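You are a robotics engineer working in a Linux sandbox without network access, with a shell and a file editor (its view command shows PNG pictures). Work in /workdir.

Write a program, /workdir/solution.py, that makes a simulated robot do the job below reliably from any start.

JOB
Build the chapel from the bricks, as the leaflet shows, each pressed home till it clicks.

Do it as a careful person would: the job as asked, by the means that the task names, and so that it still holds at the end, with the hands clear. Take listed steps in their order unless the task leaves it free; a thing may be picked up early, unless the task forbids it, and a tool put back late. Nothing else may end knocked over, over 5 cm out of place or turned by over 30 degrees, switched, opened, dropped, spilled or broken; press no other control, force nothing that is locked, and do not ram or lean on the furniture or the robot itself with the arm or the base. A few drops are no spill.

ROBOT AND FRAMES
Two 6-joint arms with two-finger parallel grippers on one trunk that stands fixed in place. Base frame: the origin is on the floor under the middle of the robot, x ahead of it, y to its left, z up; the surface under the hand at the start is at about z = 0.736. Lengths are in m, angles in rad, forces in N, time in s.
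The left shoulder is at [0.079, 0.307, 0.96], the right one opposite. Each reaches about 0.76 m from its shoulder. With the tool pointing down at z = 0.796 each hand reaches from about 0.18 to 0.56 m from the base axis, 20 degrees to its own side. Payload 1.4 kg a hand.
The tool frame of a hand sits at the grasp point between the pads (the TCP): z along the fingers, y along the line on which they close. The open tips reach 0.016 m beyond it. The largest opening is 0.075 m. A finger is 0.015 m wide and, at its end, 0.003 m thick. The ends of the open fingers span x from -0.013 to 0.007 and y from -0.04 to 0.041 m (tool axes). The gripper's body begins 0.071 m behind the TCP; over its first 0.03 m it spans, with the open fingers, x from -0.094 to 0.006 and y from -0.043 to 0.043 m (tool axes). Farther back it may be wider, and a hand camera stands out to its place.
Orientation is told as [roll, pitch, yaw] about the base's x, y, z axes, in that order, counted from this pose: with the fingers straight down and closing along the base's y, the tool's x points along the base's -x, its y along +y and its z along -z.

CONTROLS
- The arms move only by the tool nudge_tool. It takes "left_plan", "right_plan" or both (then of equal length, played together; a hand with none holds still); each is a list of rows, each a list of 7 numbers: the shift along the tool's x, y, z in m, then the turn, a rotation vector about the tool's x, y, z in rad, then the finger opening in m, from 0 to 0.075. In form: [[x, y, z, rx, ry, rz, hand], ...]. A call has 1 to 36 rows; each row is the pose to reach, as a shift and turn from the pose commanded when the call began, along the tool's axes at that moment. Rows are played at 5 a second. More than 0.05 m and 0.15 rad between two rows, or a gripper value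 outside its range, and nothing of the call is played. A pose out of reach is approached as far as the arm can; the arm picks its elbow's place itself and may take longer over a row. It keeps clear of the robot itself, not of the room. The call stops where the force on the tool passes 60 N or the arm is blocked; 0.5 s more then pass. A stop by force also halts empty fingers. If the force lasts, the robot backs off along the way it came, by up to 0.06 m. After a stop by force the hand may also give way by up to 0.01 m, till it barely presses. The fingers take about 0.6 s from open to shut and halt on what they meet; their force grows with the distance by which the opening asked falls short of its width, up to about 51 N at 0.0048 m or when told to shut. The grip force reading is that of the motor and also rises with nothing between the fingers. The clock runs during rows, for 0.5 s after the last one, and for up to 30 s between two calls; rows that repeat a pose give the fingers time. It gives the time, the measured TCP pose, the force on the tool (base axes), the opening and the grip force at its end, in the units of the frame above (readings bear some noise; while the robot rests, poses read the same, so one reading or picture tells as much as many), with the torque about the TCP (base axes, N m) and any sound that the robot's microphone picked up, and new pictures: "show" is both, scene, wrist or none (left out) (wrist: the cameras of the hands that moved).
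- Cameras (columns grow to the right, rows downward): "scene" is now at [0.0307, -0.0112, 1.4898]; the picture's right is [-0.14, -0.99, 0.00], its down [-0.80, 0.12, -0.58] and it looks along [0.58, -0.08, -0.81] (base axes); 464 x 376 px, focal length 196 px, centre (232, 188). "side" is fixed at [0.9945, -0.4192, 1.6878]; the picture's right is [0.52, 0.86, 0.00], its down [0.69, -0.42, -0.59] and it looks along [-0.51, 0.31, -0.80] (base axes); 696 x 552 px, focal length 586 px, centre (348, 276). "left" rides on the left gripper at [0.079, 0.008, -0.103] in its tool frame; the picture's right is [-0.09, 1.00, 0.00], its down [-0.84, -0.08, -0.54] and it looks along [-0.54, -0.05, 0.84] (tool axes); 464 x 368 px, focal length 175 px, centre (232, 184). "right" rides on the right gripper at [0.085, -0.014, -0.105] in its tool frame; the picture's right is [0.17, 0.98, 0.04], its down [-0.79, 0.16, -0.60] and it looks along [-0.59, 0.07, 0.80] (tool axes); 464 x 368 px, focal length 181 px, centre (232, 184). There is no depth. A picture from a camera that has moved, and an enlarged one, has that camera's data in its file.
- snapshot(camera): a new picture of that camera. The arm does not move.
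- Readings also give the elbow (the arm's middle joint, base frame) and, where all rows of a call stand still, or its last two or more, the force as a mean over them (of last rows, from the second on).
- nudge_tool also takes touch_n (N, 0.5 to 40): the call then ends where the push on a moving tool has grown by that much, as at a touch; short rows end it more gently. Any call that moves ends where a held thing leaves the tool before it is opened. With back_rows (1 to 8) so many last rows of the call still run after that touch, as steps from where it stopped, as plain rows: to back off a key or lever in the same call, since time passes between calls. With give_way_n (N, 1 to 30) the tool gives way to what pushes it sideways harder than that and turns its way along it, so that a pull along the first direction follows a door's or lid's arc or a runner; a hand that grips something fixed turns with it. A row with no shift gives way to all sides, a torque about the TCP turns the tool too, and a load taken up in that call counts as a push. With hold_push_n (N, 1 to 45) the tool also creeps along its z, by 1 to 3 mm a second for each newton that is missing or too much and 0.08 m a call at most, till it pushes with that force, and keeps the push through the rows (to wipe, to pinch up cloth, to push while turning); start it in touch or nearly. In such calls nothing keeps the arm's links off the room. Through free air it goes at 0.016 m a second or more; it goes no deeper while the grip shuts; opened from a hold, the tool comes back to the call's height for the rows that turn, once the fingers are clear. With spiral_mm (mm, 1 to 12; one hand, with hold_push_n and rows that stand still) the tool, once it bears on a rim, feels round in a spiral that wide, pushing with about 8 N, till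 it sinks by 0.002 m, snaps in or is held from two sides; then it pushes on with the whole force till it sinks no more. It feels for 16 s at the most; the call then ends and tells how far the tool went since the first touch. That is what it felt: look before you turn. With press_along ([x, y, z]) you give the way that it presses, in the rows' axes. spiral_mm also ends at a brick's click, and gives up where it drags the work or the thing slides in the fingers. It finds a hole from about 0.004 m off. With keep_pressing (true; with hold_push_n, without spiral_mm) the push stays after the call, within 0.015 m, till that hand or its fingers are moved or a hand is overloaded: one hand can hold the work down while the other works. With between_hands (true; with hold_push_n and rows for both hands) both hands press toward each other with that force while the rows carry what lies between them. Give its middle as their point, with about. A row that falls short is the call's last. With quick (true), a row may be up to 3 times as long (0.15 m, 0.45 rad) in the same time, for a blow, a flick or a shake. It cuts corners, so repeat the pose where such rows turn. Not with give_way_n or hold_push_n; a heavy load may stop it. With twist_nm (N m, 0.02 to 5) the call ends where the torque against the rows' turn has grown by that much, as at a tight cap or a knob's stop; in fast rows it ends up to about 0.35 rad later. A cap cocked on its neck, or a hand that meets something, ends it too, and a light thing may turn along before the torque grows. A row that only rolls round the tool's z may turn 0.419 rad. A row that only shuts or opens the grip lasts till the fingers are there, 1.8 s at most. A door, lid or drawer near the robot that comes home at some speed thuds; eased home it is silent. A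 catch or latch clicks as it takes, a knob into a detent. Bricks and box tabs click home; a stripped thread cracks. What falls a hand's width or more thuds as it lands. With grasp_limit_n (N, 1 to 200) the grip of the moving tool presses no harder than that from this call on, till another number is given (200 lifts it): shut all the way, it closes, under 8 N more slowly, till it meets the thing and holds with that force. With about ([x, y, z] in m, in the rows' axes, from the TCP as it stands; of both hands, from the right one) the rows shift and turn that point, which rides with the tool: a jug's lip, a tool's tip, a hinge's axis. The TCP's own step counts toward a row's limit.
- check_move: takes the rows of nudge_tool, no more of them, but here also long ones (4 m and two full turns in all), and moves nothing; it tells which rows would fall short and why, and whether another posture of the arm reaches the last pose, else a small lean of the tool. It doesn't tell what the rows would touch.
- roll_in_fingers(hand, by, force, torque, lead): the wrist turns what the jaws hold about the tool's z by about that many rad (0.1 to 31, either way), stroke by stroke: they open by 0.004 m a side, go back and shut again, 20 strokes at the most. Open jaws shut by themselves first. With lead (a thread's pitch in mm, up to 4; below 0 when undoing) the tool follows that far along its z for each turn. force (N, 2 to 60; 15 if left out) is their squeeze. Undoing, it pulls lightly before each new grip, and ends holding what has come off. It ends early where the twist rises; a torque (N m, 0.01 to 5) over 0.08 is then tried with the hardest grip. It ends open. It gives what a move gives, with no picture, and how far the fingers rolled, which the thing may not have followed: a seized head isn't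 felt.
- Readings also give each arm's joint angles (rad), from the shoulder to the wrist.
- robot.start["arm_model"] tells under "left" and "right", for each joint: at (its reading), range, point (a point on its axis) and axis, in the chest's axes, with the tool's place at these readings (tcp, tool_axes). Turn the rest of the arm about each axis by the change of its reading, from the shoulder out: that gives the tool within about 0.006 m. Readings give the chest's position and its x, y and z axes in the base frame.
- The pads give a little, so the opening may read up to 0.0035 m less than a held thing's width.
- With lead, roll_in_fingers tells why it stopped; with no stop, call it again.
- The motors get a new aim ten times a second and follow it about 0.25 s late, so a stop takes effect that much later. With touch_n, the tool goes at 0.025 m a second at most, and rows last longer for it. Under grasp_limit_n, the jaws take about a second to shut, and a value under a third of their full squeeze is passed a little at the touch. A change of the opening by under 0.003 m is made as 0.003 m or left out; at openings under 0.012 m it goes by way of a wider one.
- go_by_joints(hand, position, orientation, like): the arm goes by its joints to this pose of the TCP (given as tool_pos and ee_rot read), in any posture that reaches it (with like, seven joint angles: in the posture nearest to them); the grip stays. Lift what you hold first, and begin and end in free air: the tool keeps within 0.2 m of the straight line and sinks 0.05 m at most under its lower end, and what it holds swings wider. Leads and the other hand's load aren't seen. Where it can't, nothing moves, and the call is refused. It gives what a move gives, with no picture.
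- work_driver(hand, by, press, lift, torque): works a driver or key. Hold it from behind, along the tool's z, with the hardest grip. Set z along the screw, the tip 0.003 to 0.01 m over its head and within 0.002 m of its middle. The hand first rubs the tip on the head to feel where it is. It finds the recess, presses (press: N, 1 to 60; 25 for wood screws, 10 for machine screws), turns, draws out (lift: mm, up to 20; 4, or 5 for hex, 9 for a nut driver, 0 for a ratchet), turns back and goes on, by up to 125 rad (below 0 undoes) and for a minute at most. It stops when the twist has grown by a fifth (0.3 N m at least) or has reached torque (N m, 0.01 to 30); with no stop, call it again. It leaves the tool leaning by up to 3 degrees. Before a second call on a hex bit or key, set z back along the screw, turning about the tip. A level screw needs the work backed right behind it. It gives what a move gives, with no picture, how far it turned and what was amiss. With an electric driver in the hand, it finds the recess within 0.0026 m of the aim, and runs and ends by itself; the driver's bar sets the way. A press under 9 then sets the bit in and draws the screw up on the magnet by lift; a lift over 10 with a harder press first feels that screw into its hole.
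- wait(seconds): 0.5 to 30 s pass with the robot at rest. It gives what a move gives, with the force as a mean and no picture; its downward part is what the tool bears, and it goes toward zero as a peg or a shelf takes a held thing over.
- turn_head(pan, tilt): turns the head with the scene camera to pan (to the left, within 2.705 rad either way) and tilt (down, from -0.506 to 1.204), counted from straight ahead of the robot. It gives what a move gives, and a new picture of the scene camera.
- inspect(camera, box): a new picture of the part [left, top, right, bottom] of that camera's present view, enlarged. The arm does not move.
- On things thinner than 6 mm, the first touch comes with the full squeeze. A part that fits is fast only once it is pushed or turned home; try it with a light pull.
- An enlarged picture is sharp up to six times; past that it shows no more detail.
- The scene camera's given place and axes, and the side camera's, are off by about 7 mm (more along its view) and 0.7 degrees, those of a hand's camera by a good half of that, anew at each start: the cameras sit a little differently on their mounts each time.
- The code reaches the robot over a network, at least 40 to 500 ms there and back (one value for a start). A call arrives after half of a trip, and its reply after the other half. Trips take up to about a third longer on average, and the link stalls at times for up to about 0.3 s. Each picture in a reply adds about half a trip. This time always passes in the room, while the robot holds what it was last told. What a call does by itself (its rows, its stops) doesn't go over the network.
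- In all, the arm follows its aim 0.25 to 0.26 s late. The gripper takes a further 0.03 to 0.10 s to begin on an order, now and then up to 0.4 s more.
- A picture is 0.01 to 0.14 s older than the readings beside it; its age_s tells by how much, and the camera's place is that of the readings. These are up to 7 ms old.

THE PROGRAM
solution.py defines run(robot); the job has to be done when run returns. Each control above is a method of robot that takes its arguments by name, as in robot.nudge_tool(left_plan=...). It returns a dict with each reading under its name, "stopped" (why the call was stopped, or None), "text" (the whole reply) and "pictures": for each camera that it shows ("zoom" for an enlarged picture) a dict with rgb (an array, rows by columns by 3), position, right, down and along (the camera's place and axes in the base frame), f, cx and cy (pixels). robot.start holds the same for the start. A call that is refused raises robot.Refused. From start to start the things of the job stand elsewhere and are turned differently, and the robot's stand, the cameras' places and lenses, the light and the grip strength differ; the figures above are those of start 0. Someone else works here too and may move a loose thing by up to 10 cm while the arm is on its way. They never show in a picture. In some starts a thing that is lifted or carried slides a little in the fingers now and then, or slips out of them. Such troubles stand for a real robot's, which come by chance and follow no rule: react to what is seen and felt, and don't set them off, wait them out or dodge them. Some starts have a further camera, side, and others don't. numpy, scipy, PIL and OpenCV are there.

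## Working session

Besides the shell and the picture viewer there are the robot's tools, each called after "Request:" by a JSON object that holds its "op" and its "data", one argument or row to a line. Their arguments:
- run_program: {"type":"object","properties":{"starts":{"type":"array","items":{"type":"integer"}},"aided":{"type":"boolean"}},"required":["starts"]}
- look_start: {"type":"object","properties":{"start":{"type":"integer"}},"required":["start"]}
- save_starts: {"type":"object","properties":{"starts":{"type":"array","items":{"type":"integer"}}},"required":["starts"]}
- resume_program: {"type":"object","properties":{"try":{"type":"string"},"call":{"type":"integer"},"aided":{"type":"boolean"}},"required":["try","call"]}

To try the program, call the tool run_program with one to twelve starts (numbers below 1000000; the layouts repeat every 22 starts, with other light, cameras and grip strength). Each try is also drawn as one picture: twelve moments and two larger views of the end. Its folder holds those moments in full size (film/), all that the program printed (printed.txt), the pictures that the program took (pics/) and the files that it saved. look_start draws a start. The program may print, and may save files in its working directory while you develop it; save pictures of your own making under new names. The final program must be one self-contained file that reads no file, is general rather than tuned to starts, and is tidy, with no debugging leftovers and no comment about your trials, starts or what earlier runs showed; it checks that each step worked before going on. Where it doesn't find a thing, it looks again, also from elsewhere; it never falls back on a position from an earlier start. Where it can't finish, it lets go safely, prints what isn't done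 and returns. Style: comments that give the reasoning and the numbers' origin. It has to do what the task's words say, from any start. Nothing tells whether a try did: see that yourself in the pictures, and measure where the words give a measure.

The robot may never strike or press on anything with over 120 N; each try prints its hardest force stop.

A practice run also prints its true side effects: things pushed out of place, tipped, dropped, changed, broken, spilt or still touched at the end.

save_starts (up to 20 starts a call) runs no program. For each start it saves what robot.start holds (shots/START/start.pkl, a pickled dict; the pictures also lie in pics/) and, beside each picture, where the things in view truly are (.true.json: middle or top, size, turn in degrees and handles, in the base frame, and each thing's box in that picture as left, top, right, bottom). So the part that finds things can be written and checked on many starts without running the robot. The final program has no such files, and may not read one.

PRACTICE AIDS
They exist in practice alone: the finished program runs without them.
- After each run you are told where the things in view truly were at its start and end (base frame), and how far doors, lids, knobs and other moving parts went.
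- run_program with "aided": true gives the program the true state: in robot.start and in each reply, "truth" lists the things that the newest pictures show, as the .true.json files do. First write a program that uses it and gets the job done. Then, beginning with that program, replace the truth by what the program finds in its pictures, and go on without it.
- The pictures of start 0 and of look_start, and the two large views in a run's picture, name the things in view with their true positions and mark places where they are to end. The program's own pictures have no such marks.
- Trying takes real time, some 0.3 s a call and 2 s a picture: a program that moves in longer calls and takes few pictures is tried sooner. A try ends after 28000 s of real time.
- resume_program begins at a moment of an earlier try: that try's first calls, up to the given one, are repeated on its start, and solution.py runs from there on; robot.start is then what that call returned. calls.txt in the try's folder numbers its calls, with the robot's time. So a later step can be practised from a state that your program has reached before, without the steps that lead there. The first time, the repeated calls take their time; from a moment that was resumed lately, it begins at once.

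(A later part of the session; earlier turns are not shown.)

Request:
{"op": "run_program", "data": {
  "starts": [131,132,133,134,135,136]
}}

```text
start 131: the program ran to its end; ended at 1467 s after 860 calls; force stops 0; side effects: none; picture: runs/079_start131/film.png
truly, at the start (base frame, m): green base plate middle [0.463, -0.053, 0.739], turned 116.0 degrees; beige two-by-two building tile middle [0.58, 0.155, 0.737], turned -48.0 degrees; brown two-by-two brick middle [0.425, 0.077, 0.746], turned -112.0 degrees; grey two-by-three brick middle [0.299, 0.291, 0.746], turned -155.0 degrees; grey two-by-three brick middle [0.366, 0.115, 0.746], turned 58.0 degrees; blue two-by-three brick middle [0.583, 0.015, 0.746], turned 179.0 degrees; brown two-by-two brick middle [0.287, -0.023, 0.746], turned -96.0 degrees; purple two-by-three brick middle [0.218, 0.165, 0.746], turned 18.0 degrees; white two-by-four brick middle [0.542, -0.181, 0.746], turned 140.0 degrees; white two-by-four brick middle [0.673, -0.236, 0.746], turned -33.0 degrees; red two-by-three sloped brick middle [0.454, -0.42, 0.746], turned -103.0 degrees; white two-by-two brick middle [0.474, -0.276, 0.746], turned 158.0 degrees; red two-by-three sloped brick middle [0.579, 0.241, 0.746], turned -162.0 degrees; light blue two-by-two brick middle [0.582, 0.416, 0.746], turned 53.0 degrees; red two-by-two building plate middle [0.377, -0.264, 0.739], turned -128.0 degrees; yellow one-by-two brick middle [0.497, 0.214, 0.746], turned 159.0 degrees
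truly, at the end (base frame, m): green base plate middle [0.335, -0.02, 0.739], turned 88.0 degrees; beige two-by-two building tile middle [0.319, -0.019, 0.744], turned -92.0 degrees; brown two-by-two brick middle [0.351, -0.02, 0.752], turned -92.0 degrees; grey two-by-three brick middle [0.35, -0.06, 0.752], turned -92.0 degrees; grey two-by-three brick middle [0.353, 0.02, 0.752], turned 88.0 degrees; blue two-by-three brick middle [0.353, 0.02, 0.771], turned -92.0 degrees; brown two-by-two brick middle [0.351, -0.02, 0.771], turned -92.0 degrees; purple two-by-three brick middle [0.35, -0.06, 0.771], turned -92.0 degrees; white two-by-four brick middle [0.352, 0.012, 0.791], turned -92.0 degrees; white two-by-four brick middle [0.35, -0.052, 0.791], turned 88.0 degrees; red two-by-three sloped brick middle [0.35, -0.06, 0.81], turned -92.0 degrees; white two-by-two brick middle [0.351, -0.02, 0.81], turned -92.0 degrees; red two-by-three sloped brick middle [0.353, 0.02, 0.81], turned 88.0 degrees; light blue two-by-two brick middle [0.351, -0.02, 0.829], turned -92.0 degrees; red two-by-two building plate middle [0.352, -0.02, 0.842], turned -92.0 degrees; yellow one-by-two brick middle [0.344, -0.02, 0.874], turned 88.0 degrees
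The chapel is built.

start 132: the program ran to its end; ended at 1736 s after 1053 calls; force stops 0; side effects: none; picture: runs/079_start132/film.png
truly, at the start (base frame, m): green base plate middle [0.572, -0.075, 0.741], turned -28.0 degrees; beige two-by-two building tile middle [0.429, -0.218, 0.739], turned 3.0 degrees; brown two-by-two brick middle [0.44, 0.075, 0.747], turned 77.0 degrees; grey two-by-three brick middle [0.382, 0.309, 0.747], turned -48.0 degrees; grey two-by-three brick middle [0.258, -0.33, 0.747], turned -103.0 degrees; blue two-by-three brick middle [0.399, -0.082, 0.747], turned 89.0 degrees; brown two-by-two brick middle [0.671, -0.446, 0.747], turned -164.0 degrees; purple two-by-three brick middle [0.572, 0.095, 0.747], turned 56.0 degrees; white two-by-four brick middle [0.467, -0.425, 0.747], turned -125.0 degrees; white two-by-four brick middle [0.573, -0.545, 0.747], turned -68.0 degrees; red two-by-three sloped brick middle [0.343, 0.111, 0.747], turned 89.0 degrees; white two-by-two brick middle [0.593, -0.362, 0.747], turned 6.0 degrees; red two-by-three sloped brick middle [0.272, 0.031, 0.747], turned -46.0 degrees; light blue two-by-two brick middle [0.54, -0.157, 0.747], turned 18.0 degrees; red two-by-two building plate middle [0.538, -0.262, 0.741], turned -134.0 degrees; yellow one-by-two brick middle [0.368, 0.041, 0.747], turned -133.0 degrees
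truly, at the end (base frame, m): green base plate middle [0.323, -0.014, 0.741], turned 75.0 degrees; beige two-by-two building tile middle [0.308, -0.01, 0.745], turned 75.0 degrees; brown two-by-two brick middle [0.339, -0.018, 0.754], turned 75.0 degrees; grey two-by-three brick middle [0.328, -0.057, 0.754], turned -105.0 degrees; grey two-by-three brick middle [0.349, 0.021, 0.754], turned -105.0 degrees; blue two-by-three brick middle [0.349, 0.021, 0.773], turned 75.0 degrees; brown two-by-two brick middle [0.339, -0.018, 0.773], turned -105.0 degrees; purple two-by-three brick middle [0.328, -0.057, 0.773], turned -105.0 degrees; white two-by-four brick middle [0.347, 0.013, 0.792], turned -105.0 degrees; white two-by-four brick middle [0.33, -0.049, 0.792], turned 75.0 degrees; red two-by-three sloped brick middle [0.349, 0.021, 0.811], turned 75.0 degrees; white two-by-two brick middle [0.339, -0.018, 0.811], turned 75.0 degrees; red two-by-three sloped brick middle [0.328, -0.056, 0.811], turned -105.0 degrees; light blue two-by-two brick middle [0.338, -0.018, 0.831], turned 75.0 degrees; red two-by-two building plate middle [0.338, -0.018, 0.843], turned -105.0 degrees; yellow one-by-two brick middle [0.331, -0.016, 0.875], turned 74.0 degrees
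Not confirmed: a click is still missing after piece 10 of 18.
The chapel is built.

start 133: the program ran to its end; ended at 1506 s after 872 calls; force stops 1, the hardest at 60 N; side effects: none; picture: runs/079_start133/film.png
truly, at the start (base frame, m): green base plate middle [0.509, -0.04, 0.743], turned -104.0 degrees; beige two-by-two building tile middle [0.457, -0.374, 0.741], turned -55.0 degrees; brown two-by-two brick middle [0.611, -0.481, 0.749], turned 97.0 degrees; grey two-by-three brick middle [0.338, -0.128, 0.749], turned -117.0 degrees; grey two-by-three brick middle [0.251, -0.317, 0.749], turned -172.0 degrees; blue two-by-three brick middle [0.643, 0.113, 0.749], turned -90.0 degrees; brown two-by-two brick middle [0.481, 0.151, 0.749], turned 5.0 degrees; purple two-by-three brick middle [0.552, 0.201, 0.749], turned 122.0 degrees; white two-by-four brick middle [0.677, -0.405, 0.749], turned 94.0 degrees; white two-by-four brick middle [0.449, -0.567, 0.749], turned 66.0 degrees; red two-by-three sloped brick middle [0.704, 0.239, 0.749], turned 92.0 degrees; white two-by-two brick middle [0.512, -0.195, 0.749], turned 151.0 degrees; red two-by-three sloped brick middle [0.371, 0.248, 0.749], turned -67.0 degrees; light blue two-by-two brick middle [0.372, -0.447, 0.749], turned -129.0 degrees; red two-by-two building plate middle [0.345, -0.22, 0.743], turned 52.0 degrees; yellow one-by-two brick middle [0.426, 0.252, 0.749], turned 92.0 degrees
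truly, at the end (base frame, m): green base plate middle [0.35, 0.007, 0.743], turned -89.0 degrees; beige two-by-two building tile middle [0.334, 0.006, 0.747], turned 91.0 degrees; brown two-by-two brick middle [0.366, 0.007, 0.775], turned -180.0 degrees; grey two-by-three brick middle [0.365, 0.047, 0.756], turned -89.0 degrees; grey two-by-three brick middle [0.366, -0.033, 0.756], turned 91.0 degrees; blue two-by-three brick middle [0.365, 0.047, 0.775], turned -89.0 degrees; brown two-by-two brick middle [0.366, 0.007, 0.756], turned -90.0 degrees; purple two-by-three brick middle [0.366, -0.033, 0.775], turned 91.0 degrees; white two-by-four brick middle [0.365, 0.039, 0.794], turned -89.0 degrees; white two-by-four brick middle [0.366, -0.025, 0.794], turned -89.0 degrees; red two-by-three sloped brick middle [0.366, -0.033, 0.813], turned -89.0 degrees; white two-by-two brick middle [0.366, 0.007, 0.813], turned -90.0 degrees; red two-by-three sloped brick middle [0.365, 0.047, 0.813], turned 91.0 degrees; light blue two-by-two brick middle [0.366, 0.007, 0.833], turned 0.0 degrees; red two-by-two building plate middle [0.366, 0.007, 0.845], turned 90.0 degrees; yellow one-by-two brick middle [0.358, 0.007, 0.916], turned 90.0 degrees
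Looking again: the right arm stopped short: stopped in row 1 (right hand): the force on the tool passed its limit at 60 N (the readings are from after the stop); the commanded pose is now the measured one
The chapel is built.

start 134: the program ran to its end; ended at 1857 s after 910 calls; force stops 0; side effects: none; picture: runs/079_start134/film.png
truly, at the start (base frame, m): green base plate middle [0.422, 0.015, 0.751], turned 93.0 degrees; beige two-by-two building tile middle [0.564, 0.038, 0.749], turned 155.0 degrees; brown two-by-two brick middle [0.277, -0.092, 0.758], turned -11.0 degrees; grey two-by-three brick middle [0.365, 0.496, 0.758], turned 149.0 degrees; grey two-by-three brick middle [0.455, 0.299, 0.758], turned -98.0 degrees; blue two-by-three brick middle [0.449, -0.345, 0.758], turned -74.0 degrees; brown two-by-two brick middle [0.585, 0.241, 0.758], turned 98.0 degrees; purple two-by-three brick middle [0.605, -0.029, 0.758], turned -139.0 degrees; white two-by-four brick middle [0.374, -0.386, 0.758], turned -137.0 degrees; white two-by-four brick middle [0.515, -0.149, 0.758], turned -159.0 degrees; red two-by-three sloped brick middle [0.453, 0.447, 0.758], turned -108.0 degrees; white two-by-two brick middle [0.618, 0.079, 0.758], turned -164.0 degrees; red two-by-three sloped brick middle [0.542, -0.312, 0.758], turned -173.0 degrees; light blue two-by-two brick middle [0.543, 0.094, 0.758], turned -66.0 degrees; red two-by-two building plate middle [0.285, -0.153, 0.751], turned 72.0 degrees; yellow one-by-two brick middle [0.309, -0.251, 0.758], turned -97.0 degrees
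truly, at the end (base frame, m): green base plate middle [0.375, 0.006, 0.751], turned 89.0 degrees; beige two-by-two building tile middle [0.359, 0.006, 0.756], turned 89.0 degrees; brown two-by-two brick middle [0.391, 0.006, 0.764], turned -91.0 degrees; grey two-by-three brick middle [0.39, -0.034, 0.764], turned 89.0 degrees; grey two-by-three brick middle [0.391, 0.046, 0.764], turned 89.0 degrees; blue two-by-three brick middle [0.391, 0.046, 0.783], turned 89.0 degrees; brown two-by-two brick middle [0.391, 0.006, 0.783], turned 89.0 degrees; purple two-by-three brick middle [0.39, -0.034, 0.783], turned -91.0 degrees; white two-by-four brick middle [0.391, -0.026, 0.802], turned -91.0 degrees; white two-by-four brick middle [0.391, 0.038, 0.802], turned -91.0 degrees; red two-by-three sloped brick middle [0.391, -0.034, 0.822], turned -91.0 degrees; white two-by-two brick middle [0.391, 0.006, 0.822], turned 179.0 degrees; red two-by-three sloped brick middle [0.391, 0.046, 0.822], turned 89.0 degrees; light blue two-by-two brick middle [0.391, 0.006, 0.841], turned -1.0 degrees; red two-by-two building plate middle [0.391, 0.006, 0.854], turned -1.0 degrees; yellow one-by-two brick middle [0.384, 0.006, 0.924], turned -91.0 degrees
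Looking again: the beige 2x2 tile slipped out of the left hand
The chapel is built.

start 135: the program ran to its end; ended at 1770 s after 943 calls; force stops 0; side effects: none; picture: runs/079_start135/film.png
truly, at the start (base frame, m): green base plate middle [0.504, -0.147, 0.737], turned 100.0 degrees; beige two-by-two building tile middle [0.352, -0.275, 0.735], turned 59.0 degrees; brown two-by-two brick middle [0.285, 0.169, 0.744], turned 37.0 degrees; grey two-by-three brick middle [0.593, -0.059, 0.744], turned 62.0 degrees; grey two-by-three brick middle [0.434, 0.135, 0.744], turned -106.0 degrees; blue two-by-three brick middle [0.709, 0.135, 0.744], turned -179.0 degrees; brown two-by-two brick middle [0.448, 0.405, 0.744], turned -31.0 degrees; purple two-by-three brick middle [0.432, -0.329, 0.744], turned -154.0 degrees; white two-by-four brick middle [0.571, -0.457, 0.744], turned -67.0 degrees; white two-by-four brick middle [0.602, 0.208, 0.744], turned -74.0 degrees; red two-by-three sloped brick middle [0.376, -0.065, 0.744], turned -166.0 degrees; white two-by-two brick middle [0.467, 0.082, 0.744], turned 117.0 degrees; red two-by-three sloped brick middle [0.319, -0.148, 0.744], turned 38.0 degrees; light blue two-by-two brick middle [0.493, -0.461, 0.744], turned -175.0 degrees; red two-by-two building plate middle [0.606, -0.166, 0.737], turned -85.0 degrees; yellow one-by-two brick middle [0.711, 0.224, 0.744], turned 90.0 degrees
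truly, at the end (base frame, m): green base plate middle [0.332, 0.049, 0.737], turned 91.0 degrees; beige two-by-two building tile middle [0.316, 0.049, 0.741], turned -179.0 degrees; brown two-by-two brick middle [0.348, 0.049, 0.75], turned 1.0 degrees; grey two-by-three brick middle [0.348, 0.009, 0.75], turned 91.0 degrees; grey two-by-three brick middle [0.347, 0.089, 0.75], turned -89.0 degrees; blue two-by-three brick middle [0.347, 0.089, 0.769], turned 91.0 degrees; brown two-by-two brick middle [0.348, 0.049, 0.769], turned -179.0 degrees; purple two-by-three brick middle [0.348, 0.009, 0.769], turned -89.0 degrees; white two-by-four brick middle [0.348, 0.018, 0.788], turned 91.0 degrees; white two-by-four brick middle [0.347, 0.081, 0.788], turned -89.0 degrees; red two-by-three sloped brick middle [0.348, 0.01, 0.808], turned -89.0 degrees; white two-by-two brick middle [0.348, 0.049, 0.808], turned 91.0 degrees; red two-by-three sloped brick middle [0.348, 0.089, 0.808], turned 91.0 degrees; light blue two-by-two brick middle [0.348, 0.049, 0.827], turned -89.0 degrees; red two-by-two building plate middle [0.348, 0.049, 0.84], turned 1.0 degrees; yellow one-by-two brick middle [0.341, 0.049, 0.91], turned -90.0 degrees
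Looking again: the yellow 1x4 brick is not where it was seen
Looking again: the yellow 1x2 brick slipped out of the right hand
The chapel is built.

start 136: the program ran to its end; ended at 1755 s after 1113 calls; force stops 0; side effects: none; picture: runs/079_start136/film.png
truly, at the start (base frame, m): green base plate middle [0.375, 0.171, 0.74], turned 162.0 degrees; beige two-by-two building tile middle [0.684, -0.258, 0.738], turned -47.0 degrees; brown two-by-two brick middle [0.656, -0.099, 0.746], turned -94.0 degrees; grey two-by-three brick middle [0.499, 0.221, 0.746], turned 122.0 degrees; grey two-by-three brick middle [0.587, 0.264, 0.746], turned 76.0 degrees; blue two-by-three brick middle [0.693, 0.511, 0.746], turned -81.0 degrees; brown two-by-two brick middle [0.58, 0.019, 0.746], turned -48.0 degrees; purple two-by-three brick middle [0.685, 0.408, 0.746], turned 63.0 degrees; white two-by-four brick middle [0.515, 0.102, 0.746], turned -150.0 degrees; white two-by-four brick middle [0.513, -0.099, 0.746], turned 118.0 degrees; red two-by-three sloped brick middle [0.623, 0.185, 0.746], turned -11.0 degrees; white two-by-two brick middle [0.418, 0.269, 0.746], turned -155.0 degrees; red two-by-three sloped brick middle [0.237, -0.105, 0.746], turned 40.0 degrees; light blue two-by-two brick middle [0.503, 0.003, 0.746], turned 79.0 degrees; red two-by-two building plate middle [0.577, 0.138, 0.74], turned 88.0 degrees; yellow one-by-two brick middle [0.412, -0.065, 0.746], turned -106.0 degrees
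truly, at the end (base frame, m): green base plate middle [0.322, 0.017, 0.74], turned 92.0 degrees; beige two-by-two building tile middle [0.306, 0.017, 0.744], turned 2.0 degrees; brown two-by-two brick middle [0.338, 0.018, 0.772], turned 2.0 degrees; grey two-by-three brick middle [0.337, 0.058, 0.753], turned 92.0 degrees; grey two-by-three brick middle [0.339, -0.022, 0.753], turned -88.0 degrees; blue two-by-three brick middle [0.337, 0.058, 0.772], turned 92.0 degrees; brown two-by-two brick middle [0.338, 0.018, 0.753], turned -88.0 degrees; purple two-by-three brick middle [0.339, -0.022, 0.772], turned -88.0 degrees; white two-by-four brick middle [0.337, 0.05, 0.791], turned 92.0 degrees; white two-by-four brick middle [0.339, -0.014, 0.791], turned -88.0 degrees; red two-by-three sloped brick middle [0.339, -0.022, 0.81], turned -88.0 degrees; white two-by-two brick middle [0.338, 0.018, 0.81], turned 92.0 degrees; red two-by-three sloped brick middle [0.337, 0.058, 0.81], turned 92.0 degrees; light blue two-by-two brick middle [0.338, 0.018, 0.83], turned 2.0 degrees; red two-by-two building plate middle [0.338, 0.018, 0.843], turned 2.0 degrees; yellow one-by-two brick middle [0.33, 0.017, 0.855], turned -88.0 degrees
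The chapel is built.
```

```bash
cd /workdir && python3 dev/last.py 079; cat dev/light.py; grep -n "^CHAPEL" -A22 solution.py | cut -c1-160
```

```text
class _Stop(BaseException):
    pass
class _Tap:
    n = 0
    def __init__(s, r): s._r = r; s.start = r.start; s.Refused = r.Refused
    def __getattr__(s, name):
        f = getattr(s._r, name)
        def g(**k):
            _Tap.n += 1
            r = f(**k)
            if r.get('heard'): _LOG.append(f"{_Tap.n} heard {r['heard']}")
            return r
        return g
_LOG = []
_measure = Fitting.measure
def _m(self, wide=False, pressed=False):
    r = _measure(self, wide, pressed)
    _LOG.append((_Tap.n, 'measure', self.room.built + 1, 'pressed' if pressed else '', self.offset[:3, 3] * 1000, 'due', self.room.clicks_due))
    return r
Fitting.measure = _m
_firm = Builder.make_firm
def _f(self):
    _LOG.append(f'{_Tap.n} firm {self.room.built} due {self.room.clicks_due}')
    _firm(self)
Builder.make_firm = _f
_print = print
def print(text, *a):
    _print(text, *a)
    if text.startswith('Not conf'): raise _Stop
_run = run
def run(robot):
    try: _run(_Tap(robot))
    except _Stop: pass
    np.set_printoptions(precision=1, suppress=True)
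    open('light.txt', 'w').write('\n'.join(l if isinstance(l, str) else ' '.join(map(str, l)) for l in _LOG))
257:CHAPEL = (
258-    step(TILE, 'beige', 0, -1, 0), step(B22, 'brown', 0, 1, 0),
259-    step(B23, 'grey', -2.5, 1, 0), step(B23, 'grey', 2.5, 1, 0),
260-    step(B22, 'brown', 0, 1, 1), step(B23, 'blue', -2.5, 1, 1), step(B23, 'purple', 2.5, 1, 1),
261-    step(B24, 'white', -2, 1, 2), step(B24, 'white', 2, 1, 2),
262-    step(B22, 'white', 0, 1, 3), step(SLOPE, 'red', -2.5, 1, 3), step(SLOPE, 'red', 2.5, 1, 3, np.pi),
263-    step(B22, 'light blue', 0, 1, 4), step(PLATE, 'red', 0, 1, 5),
264-    step(B12, 'yellow', 0, 0.5, 16 / 3), step(B12, 'yellow', 0, 0.5, 19 / 3),
265-    step(B14, 'yellow', 0, 0.5, 22 / 3), step(B12, 'yellow', 0, 0.5, 25 / 3),
266-)
267-SPARES = ((B24, 'red'), (B22, 'grey'))   # on the table, but not in the leaflet
268-
269-
270-def chapel_parts(count):
271-    """The base plate and the first count pieces, as (shape, pose on the base plate)."""
272-    return [(BASE, np.eye(4))] + [(shape, slot) for shape, _, slot in CHAPEL[:count]]
273-
274-
275-# ---------------------------------------------------------------- fitting shapes to pictures
276-
277-def visible_edges(parts, eye, step, blinds=()):
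278-    """The edge samples of parts, a list of (shape, pose), that the eye can see.
279-
```

View /workdir/tmp/last_079.png

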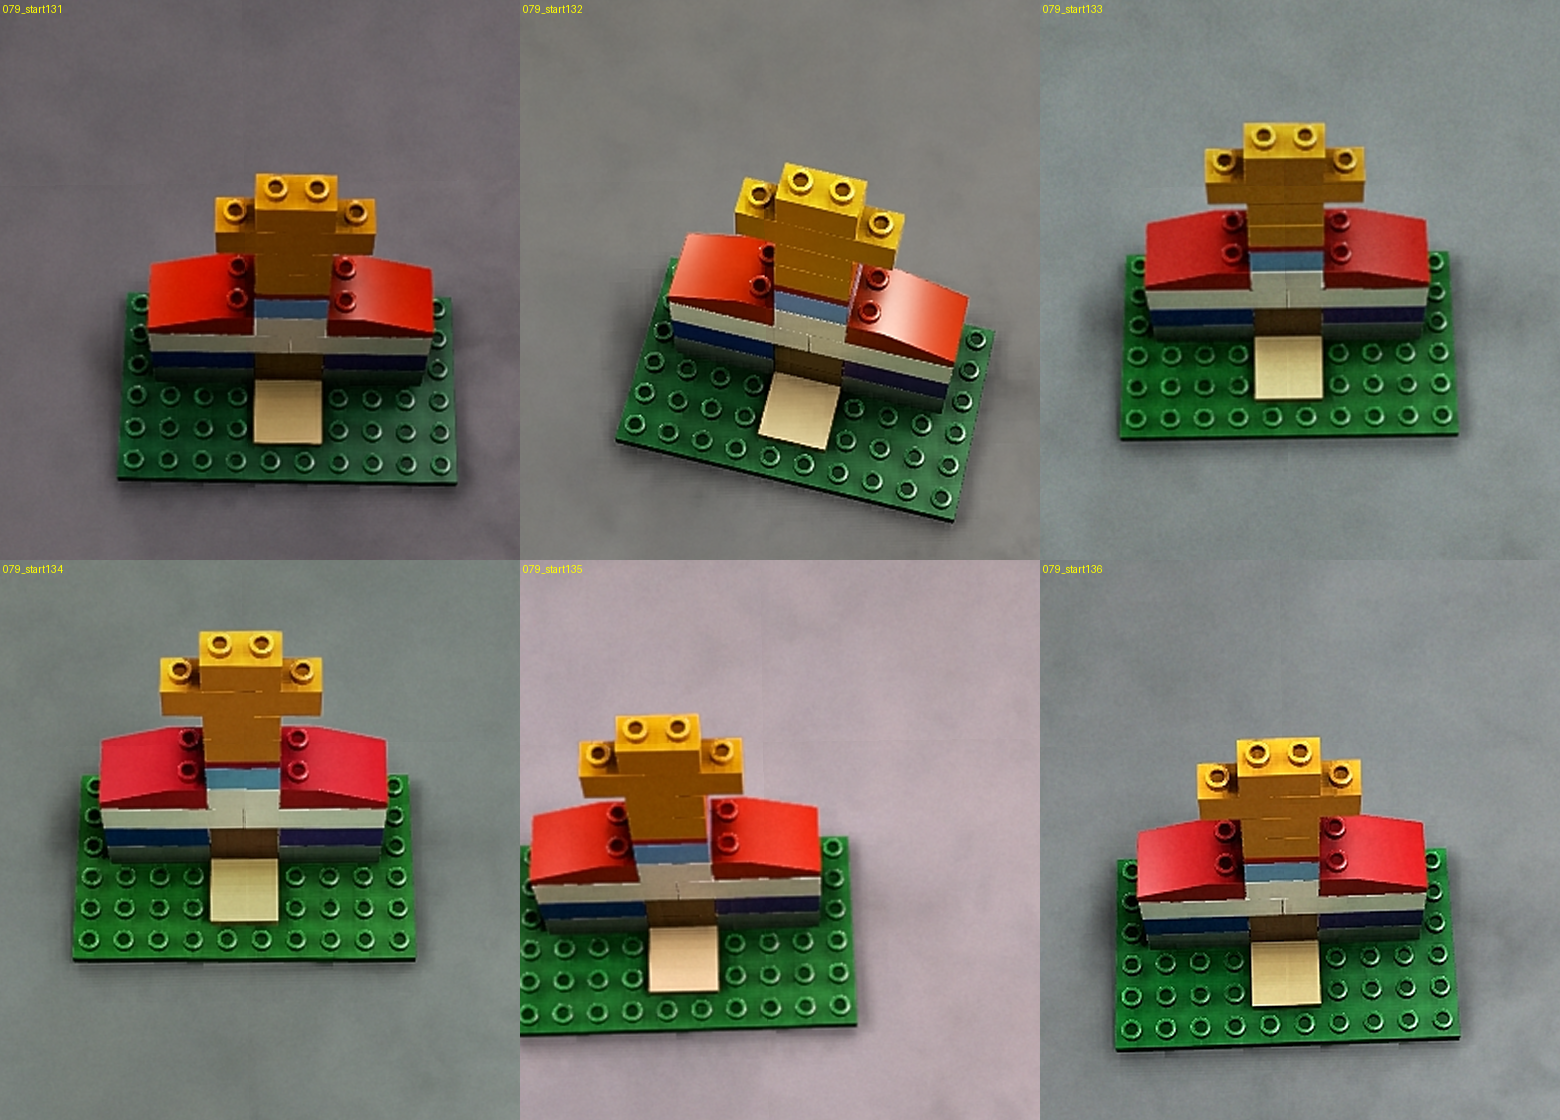

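Request:
{"op": "run_program", "data": {
  "starts": [137,138,139,140,141,142]
}}

```text
start 137: the program ran to its end; ended at 1844 s after 972 calls; force stops 0; side effects: none; picture: runs/080_start137/film.png
truly, at the start (base frame, m): green base plate middle [0.462, -0.058, 0.753], turned 164.0 degrees; beige two-by-two building tile middle [0.455, 0.034, 0.751], turned -145.0 degrees; brown two-by-two brick middle [0.341, -0.004, 0.759], turned -136.0 degrees; grey two-by-three brick middle [0.536, 0.115, 0.759], turned 81.0 degrees; grey two-by-three brick middle [0.369, 0.111, 0.759], turned 58.0 degrees; blue two-by-three brick middle [0.44, 0.32, 0.759], turned -65.0 degrees; brown two-by-two brick middle [0.679, -0.087, 0.759], turned -72.0 degrees; purple two-by-three brick middle [0.585, -0.125, 0.759], turned -157.0 degrees; white two-by-four brick middle [0.49, -0.451, 0.759], turned 180.0 degrees; white two-by-four brick middle [0.343, 0.397, 0.759], turned -169.0 degrees; red two-by-three sloped brick middle [0.345, -0.175, 0.759], turned -10.0 degrees; white two-by-two brick middle [0.684, -0.195, 0.759], turned -74.0 degrees; red two-by-three sloped brick middle [0.492, 0.189, 0.759], turned -165.0 degrees; light blue two-by-two brick middle [0.539, -0.202, 0.759], turned -153.0 degrees; red two-by-two building plate middle [0.453, -0.214, 0.753], turned 48.0 degrees; yellow one-by-two brick middle [0.71, 0.412, 0.759], turned 48.0 degrees
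truly, at the end (base frame, m): green base plate middle [0.352, -0.018, 0.753], turned 90.0 degrees; beige two-by-two building tile middle [0.336, -0.018, 0.757], turned -90.0 degrees; brown two-by-two brick middle [0.368, -0.018, 0.766], turned -90.0 degrees; grey two-by-three brick middle [0.367, -0.058, 0.766], turned 90.0 degrees; grey two-by-three brick middle [0.368, 0.022, 0.766], turned 90.0 degrees; blue two-by-three brick middle [0.368, 0.022, 0.785], turned -90.0 degrees; brown two-by-two brick middle [0.368, -0.018, 0.785], turned 0.0 degrees; purple two-by-three brick middle [0.367, -0.058, 0.785], turned -90.0 degrees; white two-by-four brick middle [0.367, -0.05, 0.804], turned -90.0 degrees; white two-by-four brick middle [0.368, 0.014, 0.804], turned 90.0 degrees; red two-by-three sloped brick middle [0.368, 0.022, 0.823], turned 89.0 degrees; white two-by-two brick middle [0.368, -0.018, 0.823], turned 0.0 degrees; red two-by-three sloped brick middle [0.367, -0.058, 0.823], turned -90.0 degrees; light blue two-by-two brick middle [0.367, -0.018, 0.842], turned -90.0 degrees; red two-by-two building plate middle [0.367, -0.018, 0.855], turned 0.0 degrees; yellow one-by-two brick middle [0.36, -0.018, 0.926], turned -91.0 degrees
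Looking again: the brown 2x2 brick is not where it was seen
Looking again: the yellow 1x4 brick is not where it was seen
Looking again: the yellow 1x4 brick is not where it was seen
Looking again: the yellow 1x4 brick is not where it was seen
Looking again: the yellow 1x4 brick is not where it was seen
The chapel is built.

start 138: the program ran to its end; ended at 1561 s after 883 calls; force stops 0; side effects: none; picture: runs/080_start138/film.png
truly, at the start (base frame, m): green base plate middle [0.322, -0.058, 0.748], turned -136.0 degrees; beige two-by-two building tile middle [0.594, -0.147, 0.746], turned -73.0 degrees; brown two-by-two brick middle [0.544, -0.005, 0.755], turned 7.0 degrees; grey two-by-three brick middle [0.457, 0.044, 0.755], turned -41.0 degrees; grey two-by-three brick middle [0.484, -0.115, 0.755], turned 1.0 degrees; blue two-by-three brick middle [0.618, 0.398, 0.755], turned -115.0 degrees; brown two-by-two brick middle [0.582, 0.103, 0.755], turned -117.0 degrees; purple two-by-three brick middle [0.656, -0.321, 0.755], turned 70.0 degrees; white two-by-four brick middle [0.343, 0.176, 0.755], turned -12.0 degrees; white two-by-four brick middle [0.455, -0.362, 0.755], turned 41.0 degrees; red two-by-three sloped brick middle [0.421, -0.164, 0.755], turned -37.0 degrees; white two-by-two brick middle [0.542, 0.286, 0.755], turned 90.0 degrees; red two-by-three sloped brick middle [0.215, 0.391, 0.755], turned 178.0 degrees; light blue two-by-two brick middle [0.499, -0.047, 0.755], turned 99.0 degrees; red two-by-two building plate middle [0.522, -0.19, 0.748], turned 71.0 degrees; yellow one-by-two brick middle [0.487, 0.197, 0.755], turned 66.0 degrees
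truly, at the end (base frame, m): green base plate middle [0.35, -0.009, 0.748], turned -91.0 degrees; beige two-by-two building tile middle [0.334, -0.008, 0.753], turned -1.0 degrees; brown two-by-two brick middle [0.366, -0.009, 0.761], turned -91.0 degrees; grey two-by-three brick middle [0.366, 0.031, 0.761], turned -91.0 degrees; grey two-by-three brick middle [0.365, -0.049, 0.761], turned 89.0 degrees; blue two-by-three brick middle [0.366, 0.031, 0.78], turned -91.0 degrees; brown two-by-two brick middle [0.366, -0.009, 0.78], turned 179.0 degrees; purple two-by-three brick middle [0.365, -0.049, 0.78], turned 89.0 degrees; white two-by-four brick middle [0.366, 0.023, 0.8], turned -91.0 degrees; white two-by-four brick middle [0.365, -0.041, 0.8], turned 89.0 degrees; red two-by-three sloped brick middle [0.366, 0.031, 0.819], turned 89.0 degrees; white two-by-two brick middle [0.366, -0.009, 0.819], turned -1.0 degrees; red two-by-three sloped brick middle [0.365, -0.049, 0.819], turned -91.0 degrees; light blue two-by-two brick middle [0.366, -0.009, 0.838], turned 179.0 degrees; red two-by-two building plate middle [0.366, -0.009, 0.851], turned 89.0 degrees; yellow one-by-two brick middle [0.358, -0.009, 0.883], turned -91.0 degrees
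The chapel is built.

start 139: the program ran to its end; ended at 1904 s after 1120 calls; force stops 0; side effects: none; picture: runs/080_start139/film.png
truly, at the start (base frame, m): green base plate middle [0.498, 0.095, 0.754], turned 74.0 degrees; beige two-by-two building tile middle [0.607, 0.054, 0.752], turned 153.0 degrees; brown two-by-two brick middle [0.304, 0.082, 0.761], turned 84.0 degrees; grey two-by-three brick middle [0.283, -0.264, 0.761], turned -45.0 degrees; grey two-by-three brick middle [0.575, -0.072, 0.761], turned 58.0 degrees; blue two-by-three brick middle [0.574, -0.168, 0.761], turned 22.0 degrees; brown two-by-two brick middle [0.62, 0.343, 0.761], turned -22.0 degrees; purple two-by-three brick middle [0.25, 0.469, 0.761], turned 156.0 degrees; white two-by-four brick middle [0.368, 0.494, 0.761], turned -111.0 degrees; white two-by-four brick middle [0.707, 0.304, 0.761], turned -154.0 degrees; red two-by-three sloped brick middle [0.501, 0.249, 0.761], turned 59.0 degrees; white two-by-two brick middle [0.563, 0.418, 0.761], turned 45.0 degrees; red two-by-three sloped brick middle [0.582, -0.267, 0.761], turned 98.0 degrees; light blue two-by-two brick middle [0.467, -0.116, 0.761], turned 148.0 degrees; red two-by-two building plate middle [0.44, -0.053, 0.754], turned 55.0 degrees; yellow one-by-two brick middle [0.384, 0.164, 0.761], turned 113.0 degrees
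truly, at the end (base frame, m): green base plate middle [0.362, 0.014, 0.754], turned 60.0 degrees; beige two-by-two building tile middle [0.348, 0.022, 0.759], turned 60.0 degrees; brown two-by-two brick middle [0.375, 0.006, 0.767], turned 150.0 degrees; grey two-by-three brick middle [0.395, 0.041, 0.767], turned 60.0 degrees; grey two-by-three brick middle [0.356, -0.028, 0.767], turned 60.0 degrees; blue two-by-three brick middle [0.395, 0.041, 0.787], turned 60.0 degrees; brown two-by-two brick middle [0.375, 0.006, 0.786], turned -30.0 degrees; purple two-by-three brick middle [0.356, -0.028, 0.787], turned 60.0 degrees; white two-by-four brick middle [0.391, 0.034, 0.806], turned 60.0 degrees; white two-by-four brick middle [0.36, -0.021, 0.806], turned 60.0 degrees; red two-by-three sloped brick middle [0.395, 0.041, 0.825], turned 60.0 degrees; white two-by-two brick middle [0.375, 0.006, 0.825], turned -30.0 degrees; red two-by-three sloped brick middle [0.356, -0.028, 0.825], turned -120.0 degrees; light blue two-by-two brick middle [0.375, 0.006, 0.844], turned 150.0 degrees; red two-by-two building plate middle [0.375, 0.006, 0.857], turned 150.0 degrees; yellow one-by-two brick middle [0.369, 0.01, 0.87], turned 60.0 degrees
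Looking again: the blue 2x3 brick slipped out of the right hand
Looking again: the brown 2x2 brick does not go onto its studs
The chapel is built.

start 140: the program ran to its end; ended at 1870 s after 1069 calls; force stops 0; side effects: none; picture: runs/080_start140/film.png
truly, at the start (base frame, m): green base plate middle [0.536, -0.143, 0.746], turned 99.0 degrees; beige two-by-two building tile middle [0.438, -0.557, 0.744], turned 35.0 degrees; brown two-by-two brick middle [0.526, -0.32, 0.753], turned -56.0 degrees; grey two-by-three brick middle [0.488, 0.28, 0.753], turned -113.0 degrees; grey two-by-three brick middle [0.781, 0.226, 0.753], turned -56.0 degrees; blue two-by-three brick middle [0.396, -0.479, 0.753], turned -67.0 degrees; brown two-by-two brick middle [0.272, -0.27, 0.753], turned 165.0 degrees; purple two-by-three brick middle [0.709, -0.443, 0.753], turned 27.0 degrees; white two-by-four brick middle [0.659, -0.19, 0.753], turned -166.0 degrees; white two-by-four brick middle [0.319, -0.049, 0.753], turned -171.0 degrees; red two-by-three sloped brick middle [0.623, -0.026, 0.753], turned -85.0 degrees; white two-by-two brick middle [0.471, 0.17, 0.753], turned -59.0 degrees; red two-by-three sloped brick middle [0.536, 0.32, 0.753], turned 155.0 degrees; light blue two-by-two brick middle [0.331, 0.011, 0.753], turned -168.0 degrees; red two-by-two building plate middle [0.646, -0.091, 0.746], turned -110.0 degrees; yellow one-by-two brick middle [0.591, -0.543, 0.753], turned 90.0 degrees
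truly, at the end (base frame, m): green base plate middle [0.317, 0.076, 0.746], turned 90.0 degrees; beige two-by-two building tile middle [0.301, 0.076, 0.751], turned -180.0 degrees; brown two-by-two brick middle [0.333, 0.076, 0.778], turned 0.0 degrees; grey two-by-three brick middle [0.332, 0.116, 0.759], turned 90.0 degrees; grey two-by-three brick middle [0.333, 0.036, 0.759], turned 90.0 degrees; blue two-by-three brick middle [0.332, 0.116, 0.778], turned 90.0 degrees; brown two-by-two brick middle [0.333, 0.076, 0.759], turned -180.0 degrees; purple two-by-three brick middle [0.333, 0.036, 0.778], turned 90.0 degrees; white two-by-four brick middle [0.333, 0.044, 0.797], turned -90.0 degrees; white two-by-four brick middle [0.332, 0.108, 0.797], turned 90.0 degrees; red two-by-three sloped brick middle [0.332, 0.116, 0.817], turned 90.0 degrees; white two-by-two brick middle [0.332, 0.076, 0.817], turned 0.0 degrees; red two-by-three sloped brick middle [0.333, 0.036, 0.817], turned -90.0 degrees; light blue two-by-two brick middle [0.332, 0.076, 0.836], turned -180.0 degrees; red two-by-two building plate middle [0.332, 0.076, 0.849], turned 0.0 degrees; yellow one-by-two brick middle [0.324, 0.076, 0.919], turned -90.0 degrees
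The chapel is built.

start 141: the program ran to its end; ended at 1476 s after 889 calls; force stops 0; side effects: none; picture: runs/080_start141/film.png
truly, at the start (base frame, m): green base plate middle [0.348, -0.049, 0.738], turned -143.0 degrees; beige two-by-two building tile middle [0.487, -0.59, 0.736], turned 22.0 degrees; brown two-by-two brick middle [0.379, -0.338, 0.744], turned -71.0 degrees; grey two-by-three brick middle [0.205, -0.486, 0.744], turned 105.0 degrees; grey two-by-three brick middle [0.515, -0.32, 0.744], turned -63.0 degrees; blue two-by-three brick middle [0.601, -0.212, 0.744], turned 157.0 degrees; brown two-by-two brick middle [0.264, -0.384, 0.744], turned 81.0 degrees; purple two-by-three brick middle [0.463, 0.018, 0.744], turned 2.0 degrees; white two-by-four brick middle [0.34, -0.447, 0.744], turned 64.0 degrees; white two-by-four brick middle [0.437, -0.123, 0.744], turned 91.0 degrees; red two-by-three sloped brick middle [0.668, 0.009, 0.744], turned -71.0 degrees; white two-by-two brick middle [0.509, 0.308, 0.744], turned -172.0 degrees; red two-by-three sloped brick middle [0.517, -0.166, 0.744], turned -137.0 degrees; light blue two-by-two brick middle [0.57, 0.055, 0.744], turned -92.0 degrees; red two-by-two building plate middle [0.545, -0.512, 0.738], turned 109.0 degrees; yellow one-by-two brick middle [0.362, 0.248, 0.744], turned -18.0 degrees
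truly, at the end (base frame, m): green base plate middle [0.337, -0.04, 0.738], turned -91.0 degrees; beige two-by-two building tile middle [0.321, -0.04, 0.742], turned 179.0 degrees; brown two-by-two brick middle [0.353, -0.04, 0.751], turned -1.0 degrees; grey two-by-three brick middle [0.352, -0.08, 0.751], turned -91.0 degrees; grey two-by-three brick middle [0.354, 0.0, 0.751], turned 89.0 degrees; blue two-by-three brick middle [0.354, 0.0, 0.77], turned -91.0 degrees; brown two-by-two brick middle [0.353, -0.04, 0.77], turned -91.0 degrees; purple two-by-three brick middle [0.352, -0.08, 0.77], turned 89.0 degrees; white two-by-four brick middle [0.353, -0.072, 0.789], turned -91.0 degrees; white two-by-four brick middle [0.354, -0.008, 0.789], turned 89.0 degrees; red two-by-three sloped brick middle [0.352, -0.08, 0.808], turned -91.0 degrees; white two-by-two brick middle [0.353, -0.04, 0.808], turned 89.0 degrees; red two-by-three sloped brick middle [0.354, 0.0, 0.808], turned 89.0 degrees; light blue two-by-two brick middle [0.353, -0.04, 0.828], turned 179.0 degrees; red two-by-two building plate middle [0.353, -0.04, 0.84], turned 179.0 degrees; yellow one-by-two brick middle [0.345, -0.04, 0.872], turned -91.0 degrees
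The chapel is built.

start 142: the program ran to its end; ended at 2180 s after 1125 calls; force stops 0; side effects: none; picture: runs/080_start142/film.png
truly, at the start (base frame, m): green base plate middle [0.457, -0.04, 0.746], turned 95.0 degrees; beige two-by-two building tile middle [0.576, -0.09, 0.744], turned -27.0 degrees; brown two-by-two brick middle [0.487, -0.418, 0.753], turned 171.0 degrees; grey two-by-three brick middle [0.559, -0.152, 0.753], turned -11.0 degrees; grey two-by-three brick middle [0.491, 0.201, 0.753], turned -124.0 degrees; blue two-by-three brick middle [0.594, 0.267, 0.753], turned -92.0 degrees; brown two-by-two brick middle [0.36, 0.111, 0.753], turned -10.0 degrees; purple two-by-three brick middle [0.37, -0.174, 0.753], turned -152.0 degrees; white two-by-four brick middle [0.462, 0.283, 0.753], turned -41.0 degrees; white two-by-four brick middle [0.338, 0.012, 0.753], turned 113.0 degrees; red two-by-three sloped brick middle [0.696, -0.13, 0.753], turned 19.0 degrees; white two-by-two brick middle [0.258, 0.186, 0.753], turned -169.0 degrees; red two-by-three sloped brick middle [0.486, -0.342, 0.753], turned 161.0 degrees; light blue two-by-two brick middle [0.4, 0.193, 0.753], turned -169.0 degrees; red two-by-two building plate middle [0.666, -0.223, 0.746], turned 40.0 degrees; yellow one-by-two brick middle [0.307, 0.345, 0.753], turned 13.0 degrees
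truly, at the end (base frame, m): green base plate middle [0.335, -0.01, 0.746], turned 92.0 degrees; beige two-by-two building tile middle [0.319, -0.011, 0.751], turned 2.0 degrees; brown two-by-two brick middle [0.351, -0.009, 0.778], turned -88.0 degrees; grey two-by-three brick middle [0.349, 0.031, 0.759], turned 92.0 degrees; grey two-by-three brick middle [0.352, -0.049, 0.759], turned 92.0 degrees; blue two-by-three brick middle [0.349, 0.031, 0.778], turned -88.0 degrees; brown two-by-two brick middle [0.351, -0.009, 0.759], turned -88.0 degrees; purple two-by-three brick middle [0.352, -0.049, 0.778], turned -88.0 degrees; white two-by-four brick middle [0.352, -0.041, 0.798], turned -88.0 degrees; white two-by-four brick middle [0.349, 0.023, 0.798], turned 92.0 degrees; red two-by-three sloped brick middle [0.352, -0.049, 0.817], turned -88.0 degrees; white two-by-two brick middle [0.351, -0.009, 0.817], turned -178.0 degrees; red two-by-three sloped brick middle [0.349, 0.031, 0.817], turned 92.0 degrees; light blue two-by-two brick middle [0.351, -0.009, 0.836], turned 92.0 degrees; red two-by-two building plate middle [0.351, -0.009, 0.849], turned 93.0 degrees; yellow one-by-two brick middle [0.343, -0.01, 0.881], turned -88.0 degrees
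Not confirmed: a click is still missing after piece 12 of 18.
Not confirmed: a click is still missing after piece 16 of 18.
The chapel is built.
```

```bash
cd /workdir && md5sum solution.py && python3 dev/last.py 080; for r in 080_start142 079_start132; do echo $r; awk '{c=substr($4,1,1); if($4=="turn_head")c="H"; if(NR%100==1)printf "\n%4d ",$1; printf "%s",c}' runs/$r/calls.txt; echo; done
```

```text
51ad3bcc0a93d608b8ed77066b01d74c  solution.py
080_start142

   1 ggHiiiiiiiinnwiinwinnnnwiinwinnHiiiiiiiinnininnniniinnninninininnniniinnninHiiiiiiiinninininnniniinn
 101 ninnnininnniniinnninnnininnninniinnninininnniniinnninininnniniinnninnininnniniinnninnininininnniniin
 201 nnininininnniniinininininininnininnininnnnnnnnininnniniininininininininnininnninininnninniininininin
 301 innininnniininnninniinininininininnininnnininnninniinininininininininininininininnininnnnnininnninii
 401 nininininininininininnininnnnininnniniininininininininininininininnininnnininnniniininininininninini
 501 ninnniniininininininininininnininninininnnnnnnnnnininnniniinininininininininininininnininnninininnni
 601 nnniinininininininnininnininnnnnnnnininnninnniinininininininininininininininnnininnininnnnnnnnnnnini
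 701 nnnnnnnnnininnnnnnnnnininnnnnnnnnininnnnnnnnninininnnnnnnnnnninininnnnnnnnnnninininnnnnnnnnnnnininnn
 801 inniinininininnininnnininnninniininininininnininininnniniininininininnininnnnininnniniininininininin
 901 inininnnininninininnnnnnnnnnnininnnnnnnnninininnnnnnnnnininnnnnnnnninininininnnnnnnnnininnnnnnnnnnni
1001 ninininnnnnnnnnnnnnnininininnnnnnnnnnininnniniininininininnininnnnininnniniinininininininininininnin
1101 inninininnnnnnnnHiiiiiiii
079_start132

   1 ggHiiiiiiiinnwiinwinnnnwiinwinnHiiiiiiiinnnininnninniinnninnnininnniniinnninnnninininnninniinnninnnH
 101 iiiiiiiinnininnniniinnninninininnniniinnninnnnininnniniinnninnininnniniinnninninininnninniinnninnnin
 201 innniniinnninninininnniniinininininininnininnininnnnnninininnniniinininininininininininnininininnnin
 301 iininininininininininnininnnnininnniniininininininnininnnnininnninniininininininininininnininininnni
 401 niininininininininininnininnnininnninnniininininininininnininnnnnininnniniininininininininnininninin
 501 nninniininininininininininnininininnniniinininininininininininininnnininnininnnnnnnnnnnininnnnnnnnni
 601 nininnnnnnnnnininnnnnnnnnininnnnnnnnninininnnnnnnnnnnnnnnininnnnnnnnnnnnnnnininnnnnnnnnnininnniniini
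 701 nininininininininnininnininnnnnnnininnninniinininininininininininininininininnnininnininnnnnnnininnn
 801 iniininininininininininininininininininininininininnininininnniniinininininininininininininnininnnin
 901 innninniinininininininininnnininnininnnnnnininnniniininininininininnininnininnniinniinininininininni
1001 ninnininnninniininininininnininnininnnnnnnnnHiiiiiiii
```

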